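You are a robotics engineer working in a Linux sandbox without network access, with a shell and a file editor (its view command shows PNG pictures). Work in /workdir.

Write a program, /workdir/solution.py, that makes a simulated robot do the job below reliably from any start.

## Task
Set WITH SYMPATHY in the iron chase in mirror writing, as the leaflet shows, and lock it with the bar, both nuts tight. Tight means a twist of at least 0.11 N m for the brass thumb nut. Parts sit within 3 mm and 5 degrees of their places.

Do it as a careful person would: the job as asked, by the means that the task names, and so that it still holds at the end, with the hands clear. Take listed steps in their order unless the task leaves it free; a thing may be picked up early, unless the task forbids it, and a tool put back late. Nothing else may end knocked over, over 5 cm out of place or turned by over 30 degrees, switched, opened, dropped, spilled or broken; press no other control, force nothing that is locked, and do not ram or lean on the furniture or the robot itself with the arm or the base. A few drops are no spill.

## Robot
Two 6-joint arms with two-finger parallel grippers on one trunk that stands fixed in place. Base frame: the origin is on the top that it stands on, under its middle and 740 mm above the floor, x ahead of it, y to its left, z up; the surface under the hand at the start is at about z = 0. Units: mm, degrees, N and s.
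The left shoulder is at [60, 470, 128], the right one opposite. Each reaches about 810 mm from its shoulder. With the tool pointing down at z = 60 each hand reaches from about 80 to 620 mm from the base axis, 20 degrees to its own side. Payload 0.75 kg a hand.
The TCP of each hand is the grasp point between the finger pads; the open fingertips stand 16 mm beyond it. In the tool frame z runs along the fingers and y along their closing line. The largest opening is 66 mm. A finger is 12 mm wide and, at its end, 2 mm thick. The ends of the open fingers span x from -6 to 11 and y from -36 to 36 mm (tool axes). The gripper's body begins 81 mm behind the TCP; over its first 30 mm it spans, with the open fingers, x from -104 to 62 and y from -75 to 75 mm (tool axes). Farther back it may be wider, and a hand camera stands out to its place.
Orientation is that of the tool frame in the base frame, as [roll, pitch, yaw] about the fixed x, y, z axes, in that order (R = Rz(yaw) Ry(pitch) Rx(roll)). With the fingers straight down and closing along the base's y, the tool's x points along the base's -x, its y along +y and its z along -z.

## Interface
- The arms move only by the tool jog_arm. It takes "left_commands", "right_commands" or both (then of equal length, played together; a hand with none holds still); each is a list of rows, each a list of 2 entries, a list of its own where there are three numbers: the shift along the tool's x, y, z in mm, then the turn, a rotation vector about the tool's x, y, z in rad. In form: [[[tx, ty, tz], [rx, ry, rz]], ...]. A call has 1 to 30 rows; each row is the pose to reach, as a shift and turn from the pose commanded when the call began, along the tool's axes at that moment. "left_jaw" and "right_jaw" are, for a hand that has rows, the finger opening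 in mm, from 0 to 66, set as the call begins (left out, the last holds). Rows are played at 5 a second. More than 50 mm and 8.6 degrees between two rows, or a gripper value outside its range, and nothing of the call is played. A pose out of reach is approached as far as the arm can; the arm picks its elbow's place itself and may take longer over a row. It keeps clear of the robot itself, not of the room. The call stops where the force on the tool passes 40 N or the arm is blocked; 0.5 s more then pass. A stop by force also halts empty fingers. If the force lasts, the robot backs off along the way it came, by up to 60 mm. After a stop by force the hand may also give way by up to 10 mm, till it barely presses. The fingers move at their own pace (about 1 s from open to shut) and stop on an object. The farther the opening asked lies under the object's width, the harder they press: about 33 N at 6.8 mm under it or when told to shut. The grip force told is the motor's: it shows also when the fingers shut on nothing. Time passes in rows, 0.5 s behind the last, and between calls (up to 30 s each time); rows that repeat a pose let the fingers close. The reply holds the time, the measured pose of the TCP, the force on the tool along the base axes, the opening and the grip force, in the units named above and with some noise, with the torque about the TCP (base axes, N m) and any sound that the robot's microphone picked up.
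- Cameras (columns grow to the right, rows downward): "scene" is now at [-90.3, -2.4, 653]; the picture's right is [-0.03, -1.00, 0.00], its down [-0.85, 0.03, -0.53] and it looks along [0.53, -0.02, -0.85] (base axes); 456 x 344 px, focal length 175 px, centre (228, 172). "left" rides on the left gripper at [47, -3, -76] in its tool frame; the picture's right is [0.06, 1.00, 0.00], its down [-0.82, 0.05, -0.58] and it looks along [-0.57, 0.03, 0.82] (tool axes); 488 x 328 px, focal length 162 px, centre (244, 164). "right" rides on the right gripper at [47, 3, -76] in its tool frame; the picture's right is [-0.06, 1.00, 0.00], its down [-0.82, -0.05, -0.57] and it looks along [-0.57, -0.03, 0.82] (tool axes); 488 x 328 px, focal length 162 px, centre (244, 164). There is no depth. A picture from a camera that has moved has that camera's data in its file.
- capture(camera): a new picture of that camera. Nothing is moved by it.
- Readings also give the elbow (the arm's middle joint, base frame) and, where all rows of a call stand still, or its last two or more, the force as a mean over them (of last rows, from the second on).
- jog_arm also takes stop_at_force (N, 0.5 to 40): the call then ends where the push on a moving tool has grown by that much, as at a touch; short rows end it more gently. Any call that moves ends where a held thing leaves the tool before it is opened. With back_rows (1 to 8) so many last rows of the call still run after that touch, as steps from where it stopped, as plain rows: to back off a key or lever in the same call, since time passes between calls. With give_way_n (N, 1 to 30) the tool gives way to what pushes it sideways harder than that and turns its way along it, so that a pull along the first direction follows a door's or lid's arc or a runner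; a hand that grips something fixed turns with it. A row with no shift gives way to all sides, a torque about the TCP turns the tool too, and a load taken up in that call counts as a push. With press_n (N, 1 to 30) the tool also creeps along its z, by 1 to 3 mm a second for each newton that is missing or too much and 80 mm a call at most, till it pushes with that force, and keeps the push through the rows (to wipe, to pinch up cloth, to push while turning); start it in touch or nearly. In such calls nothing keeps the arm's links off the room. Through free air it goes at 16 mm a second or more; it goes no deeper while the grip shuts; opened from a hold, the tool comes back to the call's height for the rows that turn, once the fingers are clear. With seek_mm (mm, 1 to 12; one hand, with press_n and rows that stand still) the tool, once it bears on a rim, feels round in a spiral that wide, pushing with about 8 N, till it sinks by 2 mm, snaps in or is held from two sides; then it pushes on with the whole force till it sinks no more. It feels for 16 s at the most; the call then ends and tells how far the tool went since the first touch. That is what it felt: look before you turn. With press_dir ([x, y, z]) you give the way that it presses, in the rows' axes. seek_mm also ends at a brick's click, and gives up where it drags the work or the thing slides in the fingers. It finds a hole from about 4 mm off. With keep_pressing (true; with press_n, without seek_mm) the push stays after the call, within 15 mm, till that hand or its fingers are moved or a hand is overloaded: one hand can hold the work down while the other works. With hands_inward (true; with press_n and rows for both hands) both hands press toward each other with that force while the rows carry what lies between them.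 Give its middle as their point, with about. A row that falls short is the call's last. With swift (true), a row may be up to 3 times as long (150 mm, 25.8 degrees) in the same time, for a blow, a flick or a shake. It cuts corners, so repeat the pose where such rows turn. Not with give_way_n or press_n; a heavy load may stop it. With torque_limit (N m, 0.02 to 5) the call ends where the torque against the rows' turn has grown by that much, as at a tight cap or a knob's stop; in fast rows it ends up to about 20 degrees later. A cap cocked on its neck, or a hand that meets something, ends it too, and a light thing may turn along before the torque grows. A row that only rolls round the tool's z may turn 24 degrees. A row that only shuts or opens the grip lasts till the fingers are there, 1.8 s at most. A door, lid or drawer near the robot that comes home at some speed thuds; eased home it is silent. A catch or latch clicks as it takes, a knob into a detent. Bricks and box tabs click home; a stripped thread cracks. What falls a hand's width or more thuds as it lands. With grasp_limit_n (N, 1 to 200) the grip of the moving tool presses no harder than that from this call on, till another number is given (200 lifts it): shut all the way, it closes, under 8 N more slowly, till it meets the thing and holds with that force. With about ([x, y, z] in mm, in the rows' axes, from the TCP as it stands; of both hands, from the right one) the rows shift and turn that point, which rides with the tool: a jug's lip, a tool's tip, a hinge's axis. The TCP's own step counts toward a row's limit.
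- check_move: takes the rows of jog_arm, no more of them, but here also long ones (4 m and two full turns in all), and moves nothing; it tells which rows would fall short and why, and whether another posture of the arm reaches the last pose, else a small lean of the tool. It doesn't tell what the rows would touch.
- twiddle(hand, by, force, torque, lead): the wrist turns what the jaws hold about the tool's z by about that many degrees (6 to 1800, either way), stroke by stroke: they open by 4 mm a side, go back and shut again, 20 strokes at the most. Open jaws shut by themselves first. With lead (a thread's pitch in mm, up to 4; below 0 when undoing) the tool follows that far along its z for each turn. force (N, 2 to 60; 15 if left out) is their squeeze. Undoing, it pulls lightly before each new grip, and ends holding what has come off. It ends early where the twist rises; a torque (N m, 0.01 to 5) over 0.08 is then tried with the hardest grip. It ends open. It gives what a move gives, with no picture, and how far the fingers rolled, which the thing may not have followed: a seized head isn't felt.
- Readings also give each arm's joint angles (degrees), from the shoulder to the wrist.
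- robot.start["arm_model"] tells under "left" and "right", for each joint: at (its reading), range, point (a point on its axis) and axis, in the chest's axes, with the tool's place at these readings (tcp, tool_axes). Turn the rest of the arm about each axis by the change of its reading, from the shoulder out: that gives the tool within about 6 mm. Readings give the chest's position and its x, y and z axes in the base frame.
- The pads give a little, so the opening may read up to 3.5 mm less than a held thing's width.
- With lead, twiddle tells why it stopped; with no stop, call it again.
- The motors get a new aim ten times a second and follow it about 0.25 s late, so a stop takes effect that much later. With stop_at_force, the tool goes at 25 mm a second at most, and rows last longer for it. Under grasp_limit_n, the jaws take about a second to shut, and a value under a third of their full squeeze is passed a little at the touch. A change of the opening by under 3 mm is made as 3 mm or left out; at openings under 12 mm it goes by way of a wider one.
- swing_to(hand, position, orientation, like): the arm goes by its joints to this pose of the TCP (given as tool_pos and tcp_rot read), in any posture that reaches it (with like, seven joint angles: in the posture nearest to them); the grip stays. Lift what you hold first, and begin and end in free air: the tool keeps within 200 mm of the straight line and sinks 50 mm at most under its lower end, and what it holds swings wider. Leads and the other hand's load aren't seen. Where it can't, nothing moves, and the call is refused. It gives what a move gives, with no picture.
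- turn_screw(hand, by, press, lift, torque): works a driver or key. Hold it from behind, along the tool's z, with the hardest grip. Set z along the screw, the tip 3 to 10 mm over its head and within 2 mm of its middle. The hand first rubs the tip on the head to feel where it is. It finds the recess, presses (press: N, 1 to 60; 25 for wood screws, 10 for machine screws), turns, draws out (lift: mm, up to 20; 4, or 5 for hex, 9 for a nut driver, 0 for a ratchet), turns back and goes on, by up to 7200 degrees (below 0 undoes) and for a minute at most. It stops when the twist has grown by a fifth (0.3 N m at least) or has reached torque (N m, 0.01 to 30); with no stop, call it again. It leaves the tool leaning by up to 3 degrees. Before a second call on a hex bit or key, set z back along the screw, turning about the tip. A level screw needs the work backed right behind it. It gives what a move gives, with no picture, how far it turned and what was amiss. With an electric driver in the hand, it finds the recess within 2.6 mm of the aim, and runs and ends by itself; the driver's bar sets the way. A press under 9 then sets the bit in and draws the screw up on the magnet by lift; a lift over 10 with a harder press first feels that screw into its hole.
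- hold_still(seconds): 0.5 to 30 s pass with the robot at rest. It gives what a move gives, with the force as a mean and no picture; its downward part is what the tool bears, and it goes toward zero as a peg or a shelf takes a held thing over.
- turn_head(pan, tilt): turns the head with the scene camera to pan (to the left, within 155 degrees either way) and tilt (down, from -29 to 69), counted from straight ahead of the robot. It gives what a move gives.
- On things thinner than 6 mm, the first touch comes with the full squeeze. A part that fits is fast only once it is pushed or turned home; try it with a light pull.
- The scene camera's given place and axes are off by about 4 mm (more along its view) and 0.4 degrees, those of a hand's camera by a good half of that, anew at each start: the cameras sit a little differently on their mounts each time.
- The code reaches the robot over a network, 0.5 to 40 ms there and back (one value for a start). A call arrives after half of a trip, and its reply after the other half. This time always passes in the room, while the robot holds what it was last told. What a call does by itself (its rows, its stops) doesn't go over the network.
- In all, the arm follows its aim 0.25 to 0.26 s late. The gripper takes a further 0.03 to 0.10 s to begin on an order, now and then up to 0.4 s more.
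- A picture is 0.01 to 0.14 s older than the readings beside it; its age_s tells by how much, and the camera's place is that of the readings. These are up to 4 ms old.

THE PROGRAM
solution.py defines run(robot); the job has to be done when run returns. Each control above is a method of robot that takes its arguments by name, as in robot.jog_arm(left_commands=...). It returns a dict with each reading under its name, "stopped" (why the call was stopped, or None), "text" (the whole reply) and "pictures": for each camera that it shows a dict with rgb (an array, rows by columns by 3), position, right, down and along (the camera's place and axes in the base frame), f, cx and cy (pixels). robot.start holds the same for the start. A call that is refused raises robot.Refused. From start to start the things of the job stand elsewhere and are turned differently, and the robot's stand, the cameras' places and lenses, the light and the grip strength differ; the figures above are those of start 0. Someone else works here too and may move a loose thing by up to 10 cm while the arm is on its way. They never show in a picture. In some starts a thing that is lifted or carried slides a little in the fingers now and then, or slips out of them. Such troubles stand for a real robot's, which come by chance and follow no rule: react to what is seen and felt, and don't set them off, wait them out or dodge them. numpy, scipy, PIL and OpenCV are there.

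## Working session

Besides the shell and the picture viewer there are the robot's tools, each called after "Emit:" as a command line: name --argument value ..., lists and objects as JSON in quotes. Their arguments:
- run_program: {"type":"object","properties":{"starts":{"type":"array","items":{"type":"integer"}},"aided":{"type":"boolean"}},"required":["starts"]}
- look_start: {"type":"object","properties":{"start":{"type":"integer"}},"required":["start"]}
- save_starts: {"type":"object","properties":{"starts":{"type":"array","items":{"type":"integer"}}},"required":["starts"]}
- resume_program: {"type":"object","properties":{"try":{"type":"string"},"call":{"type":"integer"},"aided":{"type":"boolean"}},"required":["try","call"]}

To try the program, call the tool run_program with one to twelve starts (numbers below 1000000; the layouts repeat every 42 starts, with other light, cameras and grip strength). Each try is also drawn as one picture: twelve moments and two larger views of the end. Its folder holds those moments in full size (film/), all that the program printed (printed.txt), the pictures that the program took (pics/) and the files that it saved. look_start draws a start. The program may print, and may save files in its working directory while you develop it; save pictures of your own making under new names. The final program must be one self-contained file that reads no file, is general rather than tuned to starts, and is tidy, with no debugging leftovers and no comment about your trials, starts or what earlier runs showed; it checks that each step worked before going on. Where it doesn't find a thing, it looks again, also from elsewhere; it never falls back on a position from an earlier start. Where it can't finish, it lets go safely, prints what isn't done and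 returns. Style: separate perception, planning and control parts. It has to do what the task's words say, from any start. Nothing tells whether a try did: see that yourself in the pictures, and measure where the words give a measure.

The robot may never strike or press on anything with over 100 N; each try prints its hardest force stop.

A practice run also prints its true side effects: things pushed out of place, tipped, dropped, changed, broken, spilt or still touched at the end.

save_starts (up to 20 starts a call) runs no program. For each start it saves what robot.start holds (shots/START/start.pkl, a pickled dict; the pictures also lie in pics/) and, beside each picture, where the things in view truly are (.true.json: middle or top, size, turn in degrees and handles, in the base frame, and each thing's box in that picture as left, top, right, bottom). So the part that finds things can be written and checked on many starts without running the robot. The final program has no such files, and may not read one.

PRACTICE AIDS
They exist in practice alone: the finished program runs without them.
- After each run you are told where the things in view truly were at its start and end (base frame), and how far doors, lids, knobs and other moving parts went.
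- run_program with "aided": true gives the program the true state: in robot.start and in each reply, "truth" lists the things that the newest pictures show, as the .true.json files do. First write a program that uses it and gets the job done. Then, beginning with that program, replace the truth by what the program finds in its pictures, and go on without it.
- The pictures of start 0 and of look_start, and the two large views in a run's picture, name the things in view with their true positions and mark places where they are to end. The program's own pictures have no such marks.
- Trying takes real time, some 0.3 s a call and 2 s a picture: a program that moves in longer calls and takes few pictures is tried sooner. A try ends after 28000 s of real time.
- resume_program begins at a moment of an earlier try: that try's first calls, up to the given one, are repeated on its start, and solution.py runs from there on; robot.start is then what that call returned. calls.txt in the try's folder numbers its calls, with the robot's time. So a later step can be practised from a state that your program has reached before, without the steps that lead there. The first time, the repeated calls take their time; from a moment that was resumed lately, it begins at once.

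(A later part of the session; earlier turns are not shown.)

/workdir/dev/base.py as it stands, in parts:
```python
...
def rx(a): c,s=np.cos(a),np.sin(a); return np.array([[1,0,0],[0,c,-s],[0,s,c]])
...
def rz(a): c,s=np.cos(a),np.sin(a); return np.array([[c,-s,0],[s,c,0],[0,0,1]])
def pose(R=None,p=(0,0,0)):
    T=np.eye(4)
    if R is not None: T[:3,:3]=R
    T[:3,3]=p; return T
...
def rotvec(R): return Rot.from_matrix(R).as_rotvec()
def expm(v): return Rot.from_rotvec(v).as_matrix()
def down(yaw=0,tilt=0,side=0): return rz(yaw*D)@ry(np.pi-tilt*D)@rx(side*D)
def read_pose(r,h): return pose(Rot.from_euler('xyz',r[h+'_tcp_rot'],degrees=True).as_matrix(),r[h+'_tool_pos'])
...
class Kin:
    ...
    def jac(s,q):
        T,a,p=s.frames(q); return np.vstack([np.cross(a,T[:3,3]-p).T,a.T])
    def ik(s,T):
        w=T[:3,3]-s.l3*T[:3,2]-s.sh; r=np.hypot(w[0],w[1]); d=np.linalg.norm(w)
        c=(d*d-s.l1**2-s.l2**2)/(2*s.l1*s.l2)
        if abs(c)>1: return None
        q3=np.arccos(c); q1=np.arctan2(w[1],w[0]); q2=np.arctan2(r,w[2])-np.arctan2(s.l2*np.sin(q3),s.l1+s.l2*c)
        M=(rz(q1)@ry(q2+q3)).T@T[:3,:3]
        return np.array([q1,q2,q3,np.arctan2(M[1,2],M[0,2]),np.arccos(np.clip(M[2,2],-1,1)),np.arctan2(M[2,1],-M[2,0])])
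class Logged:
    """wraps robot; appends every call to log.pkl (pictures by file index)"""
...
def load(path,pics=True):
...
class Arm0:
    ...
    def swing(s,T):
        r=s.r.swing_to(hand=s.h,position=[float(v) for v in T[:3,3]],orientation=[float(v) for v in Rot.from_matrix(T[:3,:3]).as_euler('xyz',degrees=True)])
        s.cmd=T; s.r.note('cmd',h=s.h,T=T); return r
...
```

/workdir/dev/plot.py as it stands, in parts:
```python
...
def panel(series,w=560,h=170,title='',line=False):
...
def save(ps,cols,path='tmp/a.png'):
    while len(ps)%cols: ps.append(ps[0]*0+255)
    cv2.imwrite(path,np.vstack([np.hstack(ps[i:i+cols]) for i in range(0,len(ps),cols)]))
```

Emit:
run_program --starts '[2,3]'

```text
start 2: the program ran to its end; ended at 257 s after 234 calls; force stops 0; side effects: none; picture: runs/007_start2/film.png
truly, at the start (base frame, mm): iron chase middle [298.0, 85.0, 26.0], turned -90.0 degrees; butterfly block middle [225.0, -70.0, 23.0], turned 57.0 degrees; letter w block middle [190.0, 371.0, 19.0], turned 113.0 degrees; letter i block middle [346.0, -82.0, 23.0], turned -171.0 degrees; letter t block middle [431.0, 324.0, 23.0], turned -94.0 degrees; letter h block middle [154.0, -67.0, 12.0], turned 143.0 degrees; butterfly block middle [180.0, 437.0, 12.0], turned 88.0 degrees; letter s block middle [284.0, 234.0, 23.0], turned -26.0 degrees; letter y block middle [292.0, -233.0, 23.0], turned -156.0 degrees; letter m block middle [334.0, 274.0, 23.0], turned -79.0 degrees; letter p block middle [170.0, -245.0, 12.0], turned 84.0 degrees; letter a block middle [187.0, 507.0, 12.0], turned -6.0 degrees; letter t block middle [502.0, -169.0, 10.0], turned 4.0 degrees; letter h block middle [218.0, 292.0, 23.0], turned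 -162.0 degrees; letter y block middle [248.0, -345.0, 11.0], turned 39.0 degrees; spacing strip middle [381.0, 435.0, 18.0], turned -111.0 degrees
truly, at the end (base frame, mm): iron chase middle [298.0, 85.0, 26.0], turned -90.0 degrees; butterfly block middle [225.0, -70.0, 23.0], turned 57.0 degrees; letter w block middle [189.0, 371.0, 19.0], turned 113.0 degrees; letter i block middle [346.0, -82.0, 23.0], turned -171.0 degrees; letter t block middle [431.0, 324.0, 23.0], turned -94.0 degrees; letter h block middle [154.0, -67.0, 12.0], turned 143.0 degrees; butterfly block middle [180.0, 437.0, 12.0], turned 88.0 degrees; letter s block middle [284.0, 234.0, 23.0], turned -25.0 degrees; letter y block middle [292.0, -233.0, 23.0], turned -156.0 degrees; letter m block middle [334.0, 274.0, 23.0], turned -79.0 degrees; letter p block middle [170.0, -245.0, 12.0], turned 84.0 degrees; letter a block middle [187.0, 507.0, 12.0], turned -6.0 degrees; letter t block middle [502.0, -169.0, 10.0], turned 4.0 degrees; letter h block middle [218.0, 292.0, 23.0], turned -162.0 degrees; letter y block middle [248.0, -345.0, 11.0], turned 39.0 degrees; spacing strip middle [381.0, 435.0, 18.0], turned -111.0 degrees
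wall 170.5326099395752 11:36:21

start 3: the program ran to its end; ended at 262 s after 234 calls; force stops 0; side effects: none; picture: runs/007_start3/film.png
truly, at the start (base frame, mm): iron chase middle [298.0, 235.0, 26.0], turned -90.0 degrees; butterfly block middle [148.0, 52.0, 12.0], turned 97.0 degrees; letter w block middle [310.0, 524.0, 23.0], turned -154.0 degrees; letter i block middle [451.0, 120.0, 23.0], turned -4.0 degrees; letter t block middle [377.0, 407.0, 23.0], turned 56.0 degrees; letter h block middle [246.0, -158.0, 23.0], turned 116.0 degrees; butterfly block middle [167.0, 581.0, 12.0], turned 138.0 degrees; letter s block middle [210.0, 405.0, 23.0], turned 103.0 degrees; letter y block middle [326.0, -138.0, 23.0], turned -127.0 degrees; letter m block middle [434.0, 445.0, 23.0], turned 145.0 degrees; letter p block middle [164.0, -113.0, 12.0], turned -6.0 degrees; letter a block middle [236.0, 619.0, 23.0], turned 0.0 degrees; letter t block middle [422.0, -40.0, 23.0], turned 51.0 degrees; letter h block middle [189.0, 478.0, 18.0], turned 121.0 degrees; letter y block middle [166.0, -19.0, 12.0], turned -4.0 degrees; spacing strip middle [383.0, 613.0, 18.0], turned 168.0 degrees
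truly, at the end (base frame, mm): iron chase middle [298.0, 235.0, 26.0], turned -90.0 degrees; butterfly block middle [148.0, 52.0, 12.0], turned 97.0 degrees; letter w block middle [310.0, 524.0, 23.0], turned -154.0 degrees; letter i block middle [451.0, 120.0, 23.0], turned -4.0 degrees; letter t block middle [377.0, 407.0, 23.0], turned 56.0 degrees; letter h block middle [246.0, -158.0, 23.0], turned 116.0 degrees; butterfly block middle [167.0, 581.0, 12.0], turned 138.0 degrees; letter s block middle [210.0, 405.0, 23.0], turned 103.0 degrees; letter y block middle [326.0, -138.0, 23.0], turned -127.0 degrees; letter m block middle [434.0, 445.0, 23.0], turned 145.0 degrees; letter p block middle [164.0, -113.0, 12.0], turned -6.0 degrees; letter a block middle [236.0, 619.0, 23.0], turned 0.0 degrees; letter t block middle [422.0, -40.0, 23.0], turned 51.0 degrees; letter h block middle [189.0, 478.0, 18.0], turned 121.0 degrees; letter y block middle [166.0, -19.0, 12.0], turned -4.0 degrees; spacing strip middle [383.0, 613.0, 18.0], turned 168.0 degrees
wall 173.03617811203003 11:36:24
```

```bash
cd /workdir; cat > tmp/f.py <<'E'
import sys; sys.path.insert(0,'dev')
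from grid import *; from plot import *
np.set_printoptions(precision=2,suppress=True,linewidth=190)
L=load('runs/007_start2',False); st=L[0][2]; h='left'; k=Kin(st,h)
rows=[]; cmd=None
for i,(n,kw,r) in enumerate(L):
    if n=='jog_arm' and h+'_commands' in kw or n=='swing_to' and kw['hand']==h: cmd=L[i+1][1]['T']
    if n in('jog_arm','hold_still') and cmd is not None:
        if n=='jog_arm' and h+'_commands' not in kw: break
        q=k.ik(read_pose(r,h)); F=np.r_[r[h+'_wrist_force'],np.array(r[h+'_torque'])*1000]
        rows.append(np.r_[r['clock'],k.ik(cmd)/D,q/D,k.jac(q).T@F/1000,len(kw.get(h+'_commands',[]))])
R=np.array(rows); print(np.c_[R[:12,[0,-1]],(R[:,7:13]-R[:,1:7])[:12]])
R=R[:69]; ps=[]
for j in range(6):
    c=R[:,1+j].copy(); q=R[:,7+j].copy(); t=R[:,0]
    for s in range(0,69,23): m=c[s]; c[s:s+23]-=m; q[s:s+23]-=m
    ps+=[panel([(t,c),(t,q)],title=f'j{j} cmd, read',line=True,w=1100),panel([(R[:,13+j],q-c)],title=f'err vs torque',w=400)]
save(ps,2)
E
python3 tmp/f.py
```

```text
[[ 6.   10.    0.26  0.09  0.93 -0.16  0.25  0.06]
 [ 7.    0.    0.24  0.14  0.93 -0.14  0.06  0.05]
 [ 8.    0.    0.24  0.16  0.83 -0.14  0.13  0.04]
 [ 9.5   0.    0.24  0.2   0.73 -0.14  0.19  0.04]
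 [12.    0.    0.27  0.18  0.7  -0.21  0.17  0.1 ]
 [12.7   1.    0.08  0.25  0.74  0.13  0.07 -0.01]
 [13.8   0.    0.09  0.25  0.71  0.13  0.09  0.  ]
 [14.5   1.    0.12  0.21  0.63  0.06  0.13  0.14]
 [15.5   0.    0.08  0.26  0.62  0.06  0.08  0.11]
 [16.2   1.    0.07  0.58  0.24  0.32 -0.15 -0.07]
 [17.2   0.    0.06  0.56  0.26  0.32 -0.16 -0.08]
 [17.9   1.   -0.04  0.35  0.17  0.17  0.3  -0.21]]
```

View /workdir/tmp/a.png

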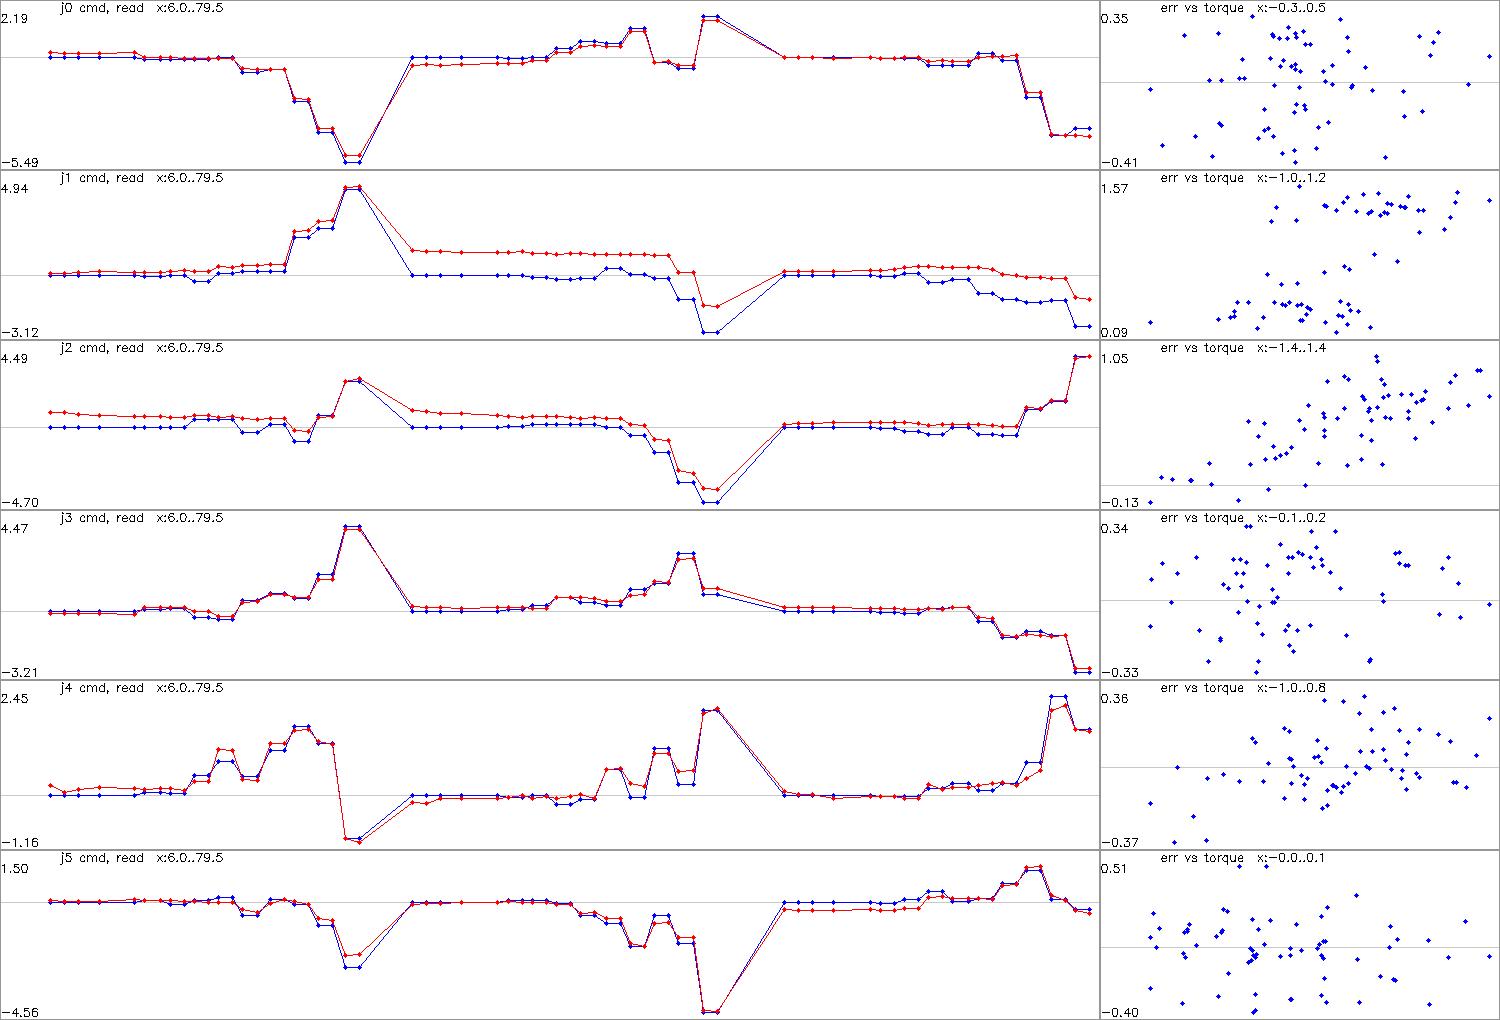

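```bash
cd /workdir; cat > tmp/f2.py <<'E'
import sys; sys.path.insert(0,'dev')
from grid import *; from plot import *
np.set_printoptions(precision=2,suppress=True,linewidth=190)
S=[]
for run in (2,3):
 L=load(f'runs/007_start{run}',False); st=L[0][2]
 for h in ('left','right'):
  k=Kin(st,h); rows=[]; cmd=None; cur=None
  for i,(n,kw,r) in enumerate(L):
    if n=='jog_arm': cur='left' if 'left_commands' in kw else 'right'
    if n=='jog_arm' and cur==h: cmd=L[i+1][1]['T']
    if n=='hold_still' and cur==h and L[i+1][0]!='hold_still': rows.append(np.r_[k.ik(cmd)/D,k.ik(read_pose(r,h))/D])
  R=np.array(rows); d=np.diff(R,axis=0); ok=np.abs(d).max(1)<5
  S.append((( R[1:,:6]-R[:-1,6:])[ok],d[ok,6:],(R[1:,6:]-R[1:,:6])[ok],d[ok,:6]))
ps=[]
for j in range(6):
    ps+=[panel([(s[0][:,j],s[1][:,j]) for s in S],title=f'j{j} move vs (cmd-read before)',w=500,h=200),panel([(s[3][:,j],s[2][:,j]) for s in S],title=f'j{j} err vs dcmd',w=500,h=200)]
save(ps,4)
E
python3 tmp/f2.py
```

```text
(no output)
```

View /workdir/tmp/a.png

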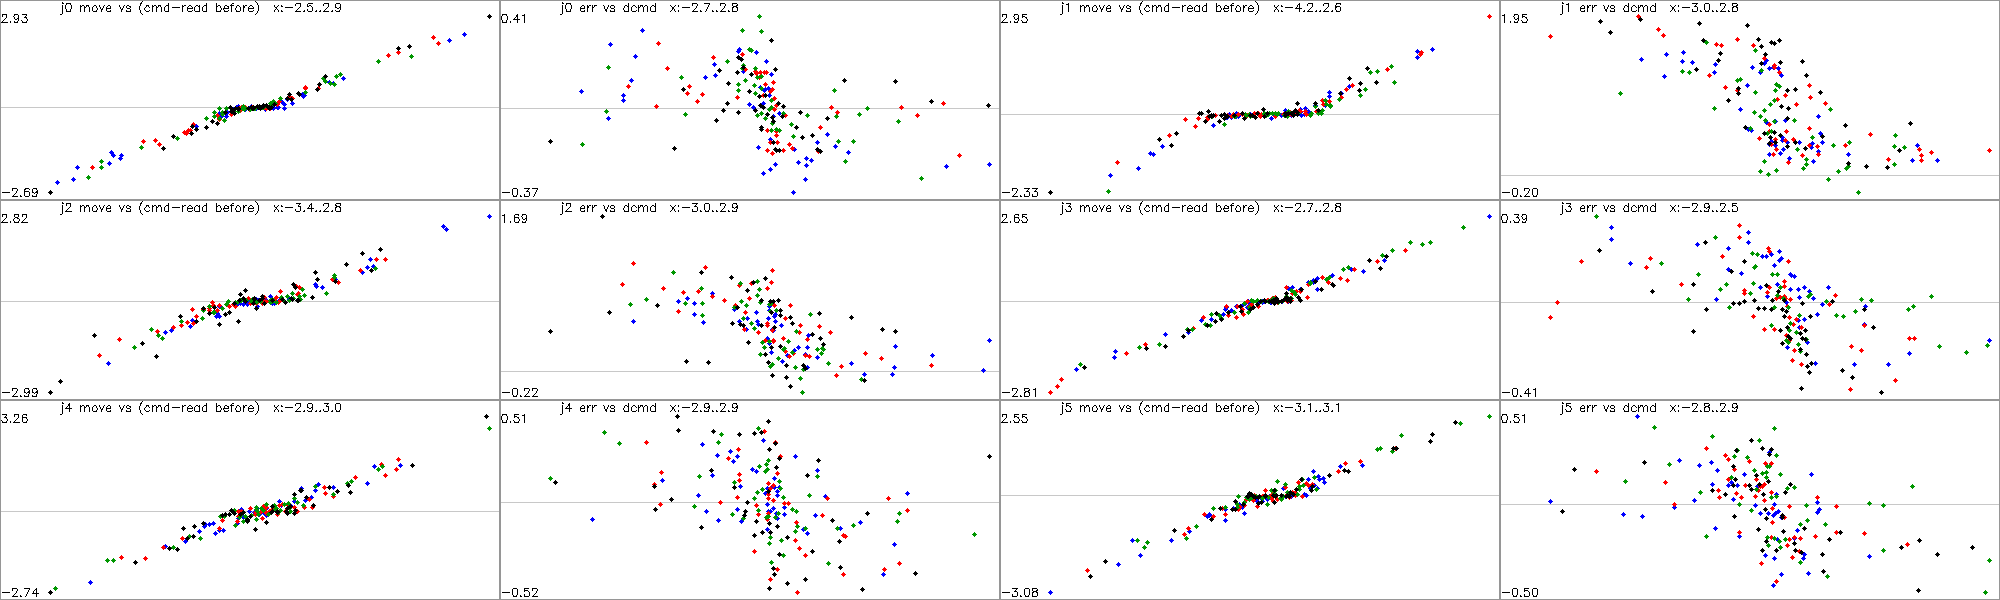

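```bash
cd /workdir; cat > tmp/f3.py <<'E'
import sys; sys.path.insert(0,'dev')
from grid import *; from plot import *
np.set_printoptions(precision=2,suppress=True,linewidth=190,floatmode='fixed',sign=' ')
L=load(f'runs/007_start2',False); st=L[0][2]; h='left'
k=Kin(st,h); rows=[]; cmd=None; cur=None
for i,(n,kw,r) in enumerate(L):
    if n=='jog_arm': cur='left' if 'left_commands' in kw else 'right'
    if n=='jog_arm' and cur==h: cmd=L[i+1][1]['T']
    if n=='hold_still' and cur==h and L[i+1][0]!='hold_still': rows.append(np.r_[k.ik(cmd)/D,k.ik(read_pose(r,h))/D,k.jac(k.ik(cmd)).T@np.r_[np.array(r[h+'_mean force'])/1000,r[h+'_torque']]])
R=np.array(rows)
for a in (0,10):
  for i in range(a,a+10): print(R[i,:6]-R[a,:6],R[i,6:12]-R[a,:6],R[i,6:12]-R[i,:6],R[i,12:])
  print()
E
python3 tmp/f3.py
```

```text
[ 0.00  0.00  0.00  0.00  0.00  0.00] [ 0.27  0.18  0.70 -0.21  0.17  0.10] [ 0.27  0.18  0.70 -0.21  0.17  0.10] [ 0.00  0.12  0.89  0.01  0.59 -0.02]
[-0.09 -0.07 -0.03  0.07  0.07  0.06] [ 0.00  0.18  0.68  0.19  0.16  0.06] [ 0.09  0.25  0.71  0.13  0.09  0.00] [ 0.06  0.04  0.39 -0.05  0.26 -0.03]
[-0.12 -0.00  0.01  0.13  0.04 -0.08] [-0.04  0.26  0.64  0.19  0.12  0.02] [ 0.08  0.26  0.62  0.06  0.08  0.11] [ 0.05  0.04  0.47  0.01  0.30 -0.01]
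[-0.09 -0.35  0.48 -0.32  0.48  0.08] [-0.04  0.21  0.74 -0.00  0.33  0.01] [ 0.06  0.56  0.26  0.32 -0.16 -0.08] [ 0.01 -0.11 -0.17  0.06 -0.12  0.03]
[-0.01  0.13  0.47 -0.45  0.83  0.20] [-0.05  0.47  0.68 -0.28  1.10 -0.01] [-0.04  0.34  0.21  0.17  0.27 -0.20] [-0.08 -0.18  0.34  0.01  0.23  0.04]
[-0.78  0.23 -0.34  0.55  0.46 -0.54] [-0.64  0.55  0.51  0.53  0.35 -0.42] [ 0.14  0.31  0.85 -0.02 -0.11  0.12] [ 0.05  0.20  0.75  0.02  0.46  0.00]
[-0.62  0.24  0.15  0.95  1.09  0.09] [-0.65  0.61  0.54  0.89  1.28  0.11] [-0.02  0.37  0.39 -0.06  0.19  0.01] [ 0.05 -0.10  0.17 -0.02  0.25 -0.02]
[-2.30  2.12 -0.90  0.65  1.70 -0.08] [-2.18  2.49 -0.28  0.71  1.63 -0.09] [ 0.12  0.36  0.62  0.07 -0.07 -0.01] [ 0.01  0.31  1.23  0.03  0.58  0.02]
[-3.93  2.62  0.72  1.93  1.28 -0.99] [-3.70  3.01  0.69  1.65  1.24 -0.76] [ 0.23  0.39 -0.03 -0.28 -0.04  0.23] [-0.07 -0.53 -0.47 -0.08 -0.13 -0.01]
[-5.49  4.76  2.88  4.47 -1.06 -2.70] [-5.14  4.94  3.06  4.30 -1.16 -2.19] [ 0.35  0.18  0.18 -0.17 -0.10  0.51] [-0.01 -0.61 -0.64 -0.02 -0.02  0.00]

[ 0.00  0.00  0.00  0.00  0.00  0.00] [-0.33  1.29  0.72  0.20 -0.09  0.00] [-0.33  1.29  0.72  0.20 -0.09  0.00] [-0.04  0.56  0.23  0.05 -0.17  0.04]
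[-0.04 -0.02  0.03  0.08 -0.06  0.06] [-0.33  1.30  0.63  0.20 -0.00 -0.00] [-0.29  1.32  0.60  0.12  0.05 -0.06] [-0.02  0.64  0.31 -0.01 -0.12 -0.00]
[-0.00 -0.09  0.16  0.26 -0.01  0.05] [-0.14  1.22  0.66  0.15 -0.04  0.00] [-0.14  1.30  0.50 -0.11 -0.03 -0.05] [-0.07  0.31 -0.38  0.01 -0.44  0.02]
[ 0.48 -0.20  0.16  0.74 -0.23 -0.05] [ 0.26  1.21  0.61  0.72 -0.03 -0.10] [-0.22  1.40  0.46 -0.01  0.20 -0.05] [-0.00  0.52  0.05 -0.03 -0.29 -0.00]
[ 0.87 -0.16  0.18  0.46 -0.12 -0.55] [ 0.63  1.15  0.62  0.67 -0.07 -0.42] [-0.24  1.31  0.45  0.21  0.04  0.13] [ 0.01  0.40 -0.20  0.06 -0.38  0.04]
[ 0.75  0.42 -0.01  0.29  0.62 -0.87] [ 0.58  1.14  0.53  0.51  0.66 -0.69] [-0.17  0.72  0.54  0.22  0.04  0.18] [ 0.08  0.28  0.79  0.04  0.32 -0.00]
[ 1.50  0.05 -0.53  1.15 -0.07 -1.85] [ 1.39  1.14  0.14  0.87  0.21 -1.83] [-0.12  1.09  0.67 -0.28  0.28  0.02] [ 0.03  0.50  0.39 -0.01  0.11  0.00]
[-0.28 -0.14 -1.57  1.46  1.14 -0.55] [-0.22  1.11 -0.83  1.51  1.03 -0.85] [ 0.06  1.25  0.74  0.05 -0.12 -0.30] [ 0.03  0.65  0.53 -0.02 -0.03  0.02]
[-0.57 -1.35 -3.44  3.00  0.26 -1.72] [-0.41  0.15 -2.90  2.76  0.60 -1.46] [ 0.16  1.50  0.54 -0.24  0.34  0.25] [ 0.07  0.60  0.41 -0.01  0.02  0.02]
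[ 2.19 -3.12 -4.70  0.86  2.08 -4.56] [ 1.94 -1.70 -3.94  1.20  2.14 -4.54] [-0.25  1.42  0.76  0.34  0.06  0.02] [-0.11  0.83  0.55 -0.04 -0.12  0.02]
```

```bash
cd /workdir; cat > tmp/f4.py <<'E'
import sys; sys.path.insert(0,'dev')
from grid import *; from plot import *
np.set_printoptions(precision=3,suppress=True,linewidth=190,floatmode='fixed',sign=' ')
def hyp(name,T0,row):
    t,r=np.array(row[0]),np.array(row[1])
    if name=='round.01': r=np.round(r,2)
    T=T0@pose(expm(r),t)
    if name.startswith('rpy'):
        s=float(name[3:]); e=np.round(Rot.from_matrix(T[:3,:3]).as_euler('xyz',degrees=True)/s)*s
        return T,pose(Rot.from_euler('xyz',e,degrees=True).as_matrix(),T[:3,3])
    if name.startswith('rad'):
        s=float(name[3:]); e=np.round(Rot.from_matrix(T[:3,:3]).as_euler('xyz')/s)*s
        return T,pose(Rot.from_euler('xyz',e).as_matrix(),T[:3,3])
    if name.startswith('quat'):
        s=float(name[4:]); return T,pose(Rot.from_quat(np.round(Rot.from_matrix(T[:3,:3]).as_quat()/s)*s).as_matrix(),T[:3,3])
    return T,T
for name in ('none','round.01','rpy.5','rpy1','rad.01','quat.01'):
  E=[];C=[]
  for run in (2,3):
   L=load(f'runs/007_start{run}',False); st=L[0][2]
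   for h in ('left','right'):
    k=Kin(st,h); rows=[]; cur=None
    for i,(n,kw,r) in enumerate(L):
      if n=='swing_to' and kw['hand']==h: T=L[i+1][1]['T']
      if n=='jog_arm': cur='left' if 'left_commands' in kw else 'right'
      if n=='jog_arm' and cur==h: T,U=hyp(name,T,kw[h+'_commands'][-1])
      if n=='hold_still' and cur==h and L[i+1][0]!='hold_still' and k.ik(U) is not None: rows.append(np.r_[k.ik(U)/D,k.ik(read_pose(r,h))/D])
    R=np.array(rows); d=np.diff(R,axis=0); ok=np.abs(d).max(1)<5
    E.append(np.c_[(R[1:,:6]-R[:-1,6:]),d[:,6:]][ok]); C+=[k.jac(q*D)*D for q in R[1:,6:][ok]]
  E=np.vstack(E); out=[]; RR=[]
  for j in range(6):
    best=min((np.std(E[:,6+j]-(E[:,j]-np.clip(E[:,j],c-f,c+f))),c,f) for c in np.arange(-1.2,.2,.05) for f in np.arange(0,1,.04)); out.append(best); _,c,f=best; RR.append(E[:,6+j]-(E[:,j]-np.clip(E[:,j],c-f,c+f)))
  out=np.array(out); X=np.einsum('nij,jn->ni',np.array(C),np.array(RR)); print(name,out[:,0],out[:,1],out[:,2],X.std(0)*[1,1,1,57,57,57])
  if name=='none': print(np.corrcoef(RR))
E
python3 tmp/f4.py
```

```text
none [ 0.099  0.131  0.181  0.117  0.181  0.147] [ 0.000 -0.950 -0.500  0.000 -0.050  0.000] [ 0.120  0.680  0.320  0.120  0.160  0.160] [ 0.656  0.647  1.094  0.163  0.151  0.123]
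[[ 1.000  0.204 -0.007 -0.346  0.017  0.563]
 [ 0.204  1.000 -0.280  0.010  0.273  0.045]
 [-0.007 -0.280  1.000 -0.048 -0.654 -0.134]
 [-0.346  0.010 -0.048  1.000  0.084 -0.323]
 [ 0.017  0.273 -0.654  0.084  1.000  0.130]
 [ 0.563  0.045 -0.134 -0.323  0.130  1.000]]
round.01 [ 0.306  0.376  0.484  0.434  0.564  0.553] [ 0.150 -0.550 -1.000 -0.750  0.150 -0.300] [ 0.280  0.920  0.800  0.760  0.960  0.960] [ 2.144  2.044  2.468  0.466  0.488  0.507]
rpy.5 [ 0.120  0.141  0.196  0.174  0.214  0.206] [ 0.000 -0.950 -0.500  0.000  0.050  0.000] [ 0.120  0.680  0.360  0.120  0.160  0.200] [ 0.687  0.645  1.072  0.182  0.192  0.180]
rpy1 [ 0.157  0.175  0.283  0.272  0.325  0.283] [ 0.000 -0.950 -0.550  0.050  0.050 -0.050] [ 0.160  0.720  0.400  0.240  0.360  0.400] [ 0.867  0.797  1.128  0.268  0.266  0.248]
rad.01 [ 0.127  0.149  0.224  0.185  0.248  0.209] [ 0.000 -1.000 -0.500 -0.050 -0.050  0.050] [ 0.160  0.720  0.360  0.200  0.240  0.200] [ 0.782  0.736  1.124  0.211  0.204  0.180]
quat.01 [ 0.155  0.219  0.337  0.281  0.383  0.343] [ 0.000 -0.950 -0.600  0.050  0.150 -0.100] [ 0.160  0.720  0.480  0.280  0.440  0.440] [ 1.006  0.942  1.441  0.337  0.287  0.290]
```

```bash
cd /workdir; cat > solution.py <<'E'
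import sys; sys.path.insert(0,'/workdir/dev')
from base import *
def run(robot):
    t0=time.time()
    robot=Logged(robot); rng=np.random.default_rng(int(robot.start['left_tool_pos'][0]*10))
    a=Arm0(robot,'left'); T=pose(down(-60),(320,150,100)); a.swing(T); robot.hold_still(seconds=2)
    for i in range(8): a.rows([T])
    for i in range(15): T=pose(p=(.3,.2,0))@T; a.rows([T])
    for i in range(15): T=T@pose(rx(.05*D)); a.rows([T])
    for i in range(12): T=T@pose(rx(.4*D)); a.rows([T])
    for i in range(12): T=T@pose(rz(.4*D)); a.rows([T])
    for i in range(12): T=T@pose(rz(.4*D)); a.rows([T,T,T])
    print('wall',time.time()-t0,time.strftime('%X'))
E
cat > tmp/f5.py <<'E'
import sys; sys.path.insert(0,'dev')
from grid import *; from plot import *
L=load(sys.argv[1],False); st=L[0][2]; h='left'; k=Kin(st,h); R=[];X=[]
for i,(n,kw,r) in enumerate(L):
    if n=='jog_arm': T=L[i+1][1]['T']; U=read_pose(r,h); R.append((k.ik(U)-k.ik(T))/D); X.append(np.r_[U[:3,3]-T[:3,3],rotvec(U[:3,:3]@T[:3,:3].T)/D])
R=np.array(R); X=np.array(X); n=np.arange(len(R))
save([panel([(n,A[:,j]-(A[0,j] if A is X else 0)) for j in js],line=True,w=800,h=250) for A in (R,X) for js in ((0,1,2),(3,4,5))],2)
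E
```

```text
(no output)
```

Emit:
run_program --starts '[11]' --aided true

```text
start 11: the program ran to its end; ended at 62 s after 76 calls; force stops 0; side effects: none; picture: runs/008_start11/film.png
truly, at the start (base frame, mm): iron chase middle [297.0, 135.0, 26.0], turned -90.0 degrees; butterfly block middle [178.0, -136.0, 12.0], turned 94.0 degrees; letter w block middle [245.0, 424.0, 23.0], turned -91.0 degrees; letter i block middle [359.0, -78.0, 23.0], turned 70.0 degrees; letter t block middle [245.0, 336.0, 23.0], turned 13.0 degrees; letter h block middle [172.0, 109.0, 12.0], turned 38.0 degrees; butterfly block middle [190.0, 553.0, 12.0], turned -3.0 degrees; letter s block middle [205.0, 307.0, 23.0], turned -16.0 degrees; letter y block middle [470.0, -186.0, 23.0], turned 16.0 degrees; letter m block middle [376.0, 269.0, 23.0], turned -52.0 degrees; letter p block middle [211.0, -251.0, 23.0], turned 123.0 degrees; letter a block middle [246.0, 560.0, 12.0], turned -171.0 degrees; letter t block middle [419.0, -155.0, 23.0], turned -9.0 degrees; letter h block middle [315.0, 350.0, 23.0], turned 14.0 degrees; letter y block middle [269.0, -179.0, 23.0], turned 6.0 degrees; spacing strip middle [415.0, 463.0, 18.0], turned -109.0 degrees
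truly, at the end (base frame, mm): iron chase middle [297.0, 135.0, 26.0], turned -90.0 degrees; butterfly block middle [178.0, -136.0, 12.0], turned 94.0 degrees; letter w block middle [245.0, 424.0, 23.0], turned -91.0 degrees; letter i block middle [359.0, -78.0, 23.0], turned 70.0 degrees; letter t block middle [245.0, 336.0, 23.0], turned 13.0 degrees; letter h block middle [172.0, 109.0, 12.0], turned 38.0 degrees; butterfly block middle [190.0, 553.0, 12.0], turned -3.0 degrees; letter s block middle [205.0, 307.0, 23.0], turned -16.0 degrees; letter y block middle [470.0, -186.0, 23.0], turned 16.0 degrees; letter m block middle [376.0, 269.0, 23.0], turned -52.0 degrees; letter p block middle [211.0, -251.0, 23.0], turned 123.0 degrees; letter a block middle [246.0, 560.0, 12.0], turned -171.0 degrees; letter t block middle [419.0, -155.0, 23.0], turned -9.0 degrees; letter h block middle [315.0, 350.0, 23.0], turned 14.0 degrees; letter y block middle [269.0, -179.0, 23.0], turned 6.0 degrees; spacing strip middle [415.0, 463.0, 18.0], turned -109.0 degrees
wall 65.69405508041382 11:42:27
```

```bash
cd /workdir; python3 tmp/f5.py $(ls -d runs/*_start11 | tail -1)
```

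```text
(no output)
```

View /workdir/tmp/a.png

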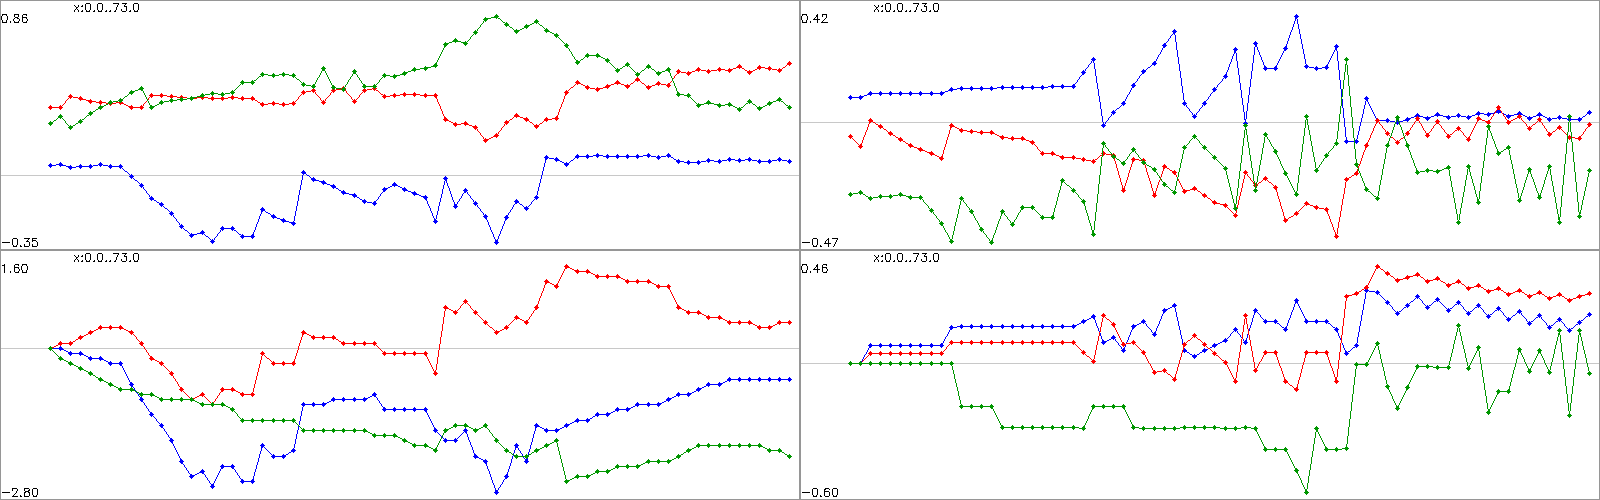

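```bash
cd /workdir
cat > tmp/f6.py <<'E'
import sys; sys.path.insert(0,'dev')
from grid import *; from plot import *
np.set_printoptions(precision=2,suppress=True,linewidth=190)
S=[]
for run in ('007_start2','007_start3','006_start0','006_start1'):
 L=load(f'runs/{run}',False); st=L[0][2]
 for h in ('left','right'):
  k=Kin(st,h); rows=[]; cmd=None; cur=None; prev=k.ik(read_pose(st,h))
  for i,(n,kw,r) in enumerate(L):
    if n=='jog_arm' and h+'_commands' in kw or n=='swing_to' and kw['hand']==h:
        c=k.ik(L[i+1][1]['T']); q=k.ik(read_pose(r,h))
        if not kw.get('swift'): rows.append(np.r_[q/D,(q-c)/D,(q-prev)/D])
        prev=q
  S.append(np.array(rows))
R=np.vstack(S); q=R[:,:6]*D; ps=[]
a,b=np.sin(q[:,1]),np.sin(q[:,1]+q[:,2]); tau={1:a*.6+b*.4,2:b}
for j in range(6):
    for s in (1,-1):
        m=R[:,12+j]*s>.3; print(j,s,m.sum(),np.median(R[m,6+j]).round(2),R[m,6+j].std().round(2),[np.median(x[x[:,12+j]*s>.3,6+j]).round(2).item() for x in S[:4]],end=' ')
        if j in (1,2): A=np.c_[a*0+1,a,b][m]; x=np.linalg.lstsq(A,R[m,6+j])[0]; print(x,(A@x-R[m,6+j]).std().round(2),a[m].min().round(2),a[m].max().round(2),b[m].min().round(2),end='')
        print()
E
python3 tmp/f6.py
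```

```text
0 1 51 -0.12 0.14 [-0.22, -0.03, -0.07, -0.03] 
0 -1 51 0.12 0.14 [0.16, 0.14, 0.02, 0.02] 
1 1 66 0.23 0.18 [0.28, 0.22, 0.31, 0.25] [ 0.78  0.36 -0.8 ] 0.17 -0.06 0.84 0.84
1 -1 41 1.59 0.39 [1.42, 1.59, 1.07, 1.66] [ 1.6   1.13 -0.58] 0.12 -0.17 0.83 0.9
2 1 80 0.13 0.19 [0.01, 0.08, 0.05, 0.29] [-1.3   0.26  1.37] 0.16 -0.17 0.84 0.84
2 -1 90 0.91 0.31 [0.71, 0.96, 0.79, 0.79] [-1.6  -0.07  2.65] 0.3 -0.05 0.84 0.88
3 1 52 -0.11 0.15 [-0.1, -0.18, -0.1, -0.13] 
3 -1 48 0.16 0.15 [0.23, 0.17, 0.2, 0.04] 
4 1 67 -0.27 0.22 [-0.05, -0.27, -0.15, -0.15] 
4 -1 73 0.11 0.2 [0.16, 0.23, 0.22, 0.2] 
5 1 57 -0.2 0.22 [-0.27, -0.12, -0.11, -0.27] 
5 -1 65 0.16 0.19 [0.14, 0.15, 0.25, 0.15] 
```

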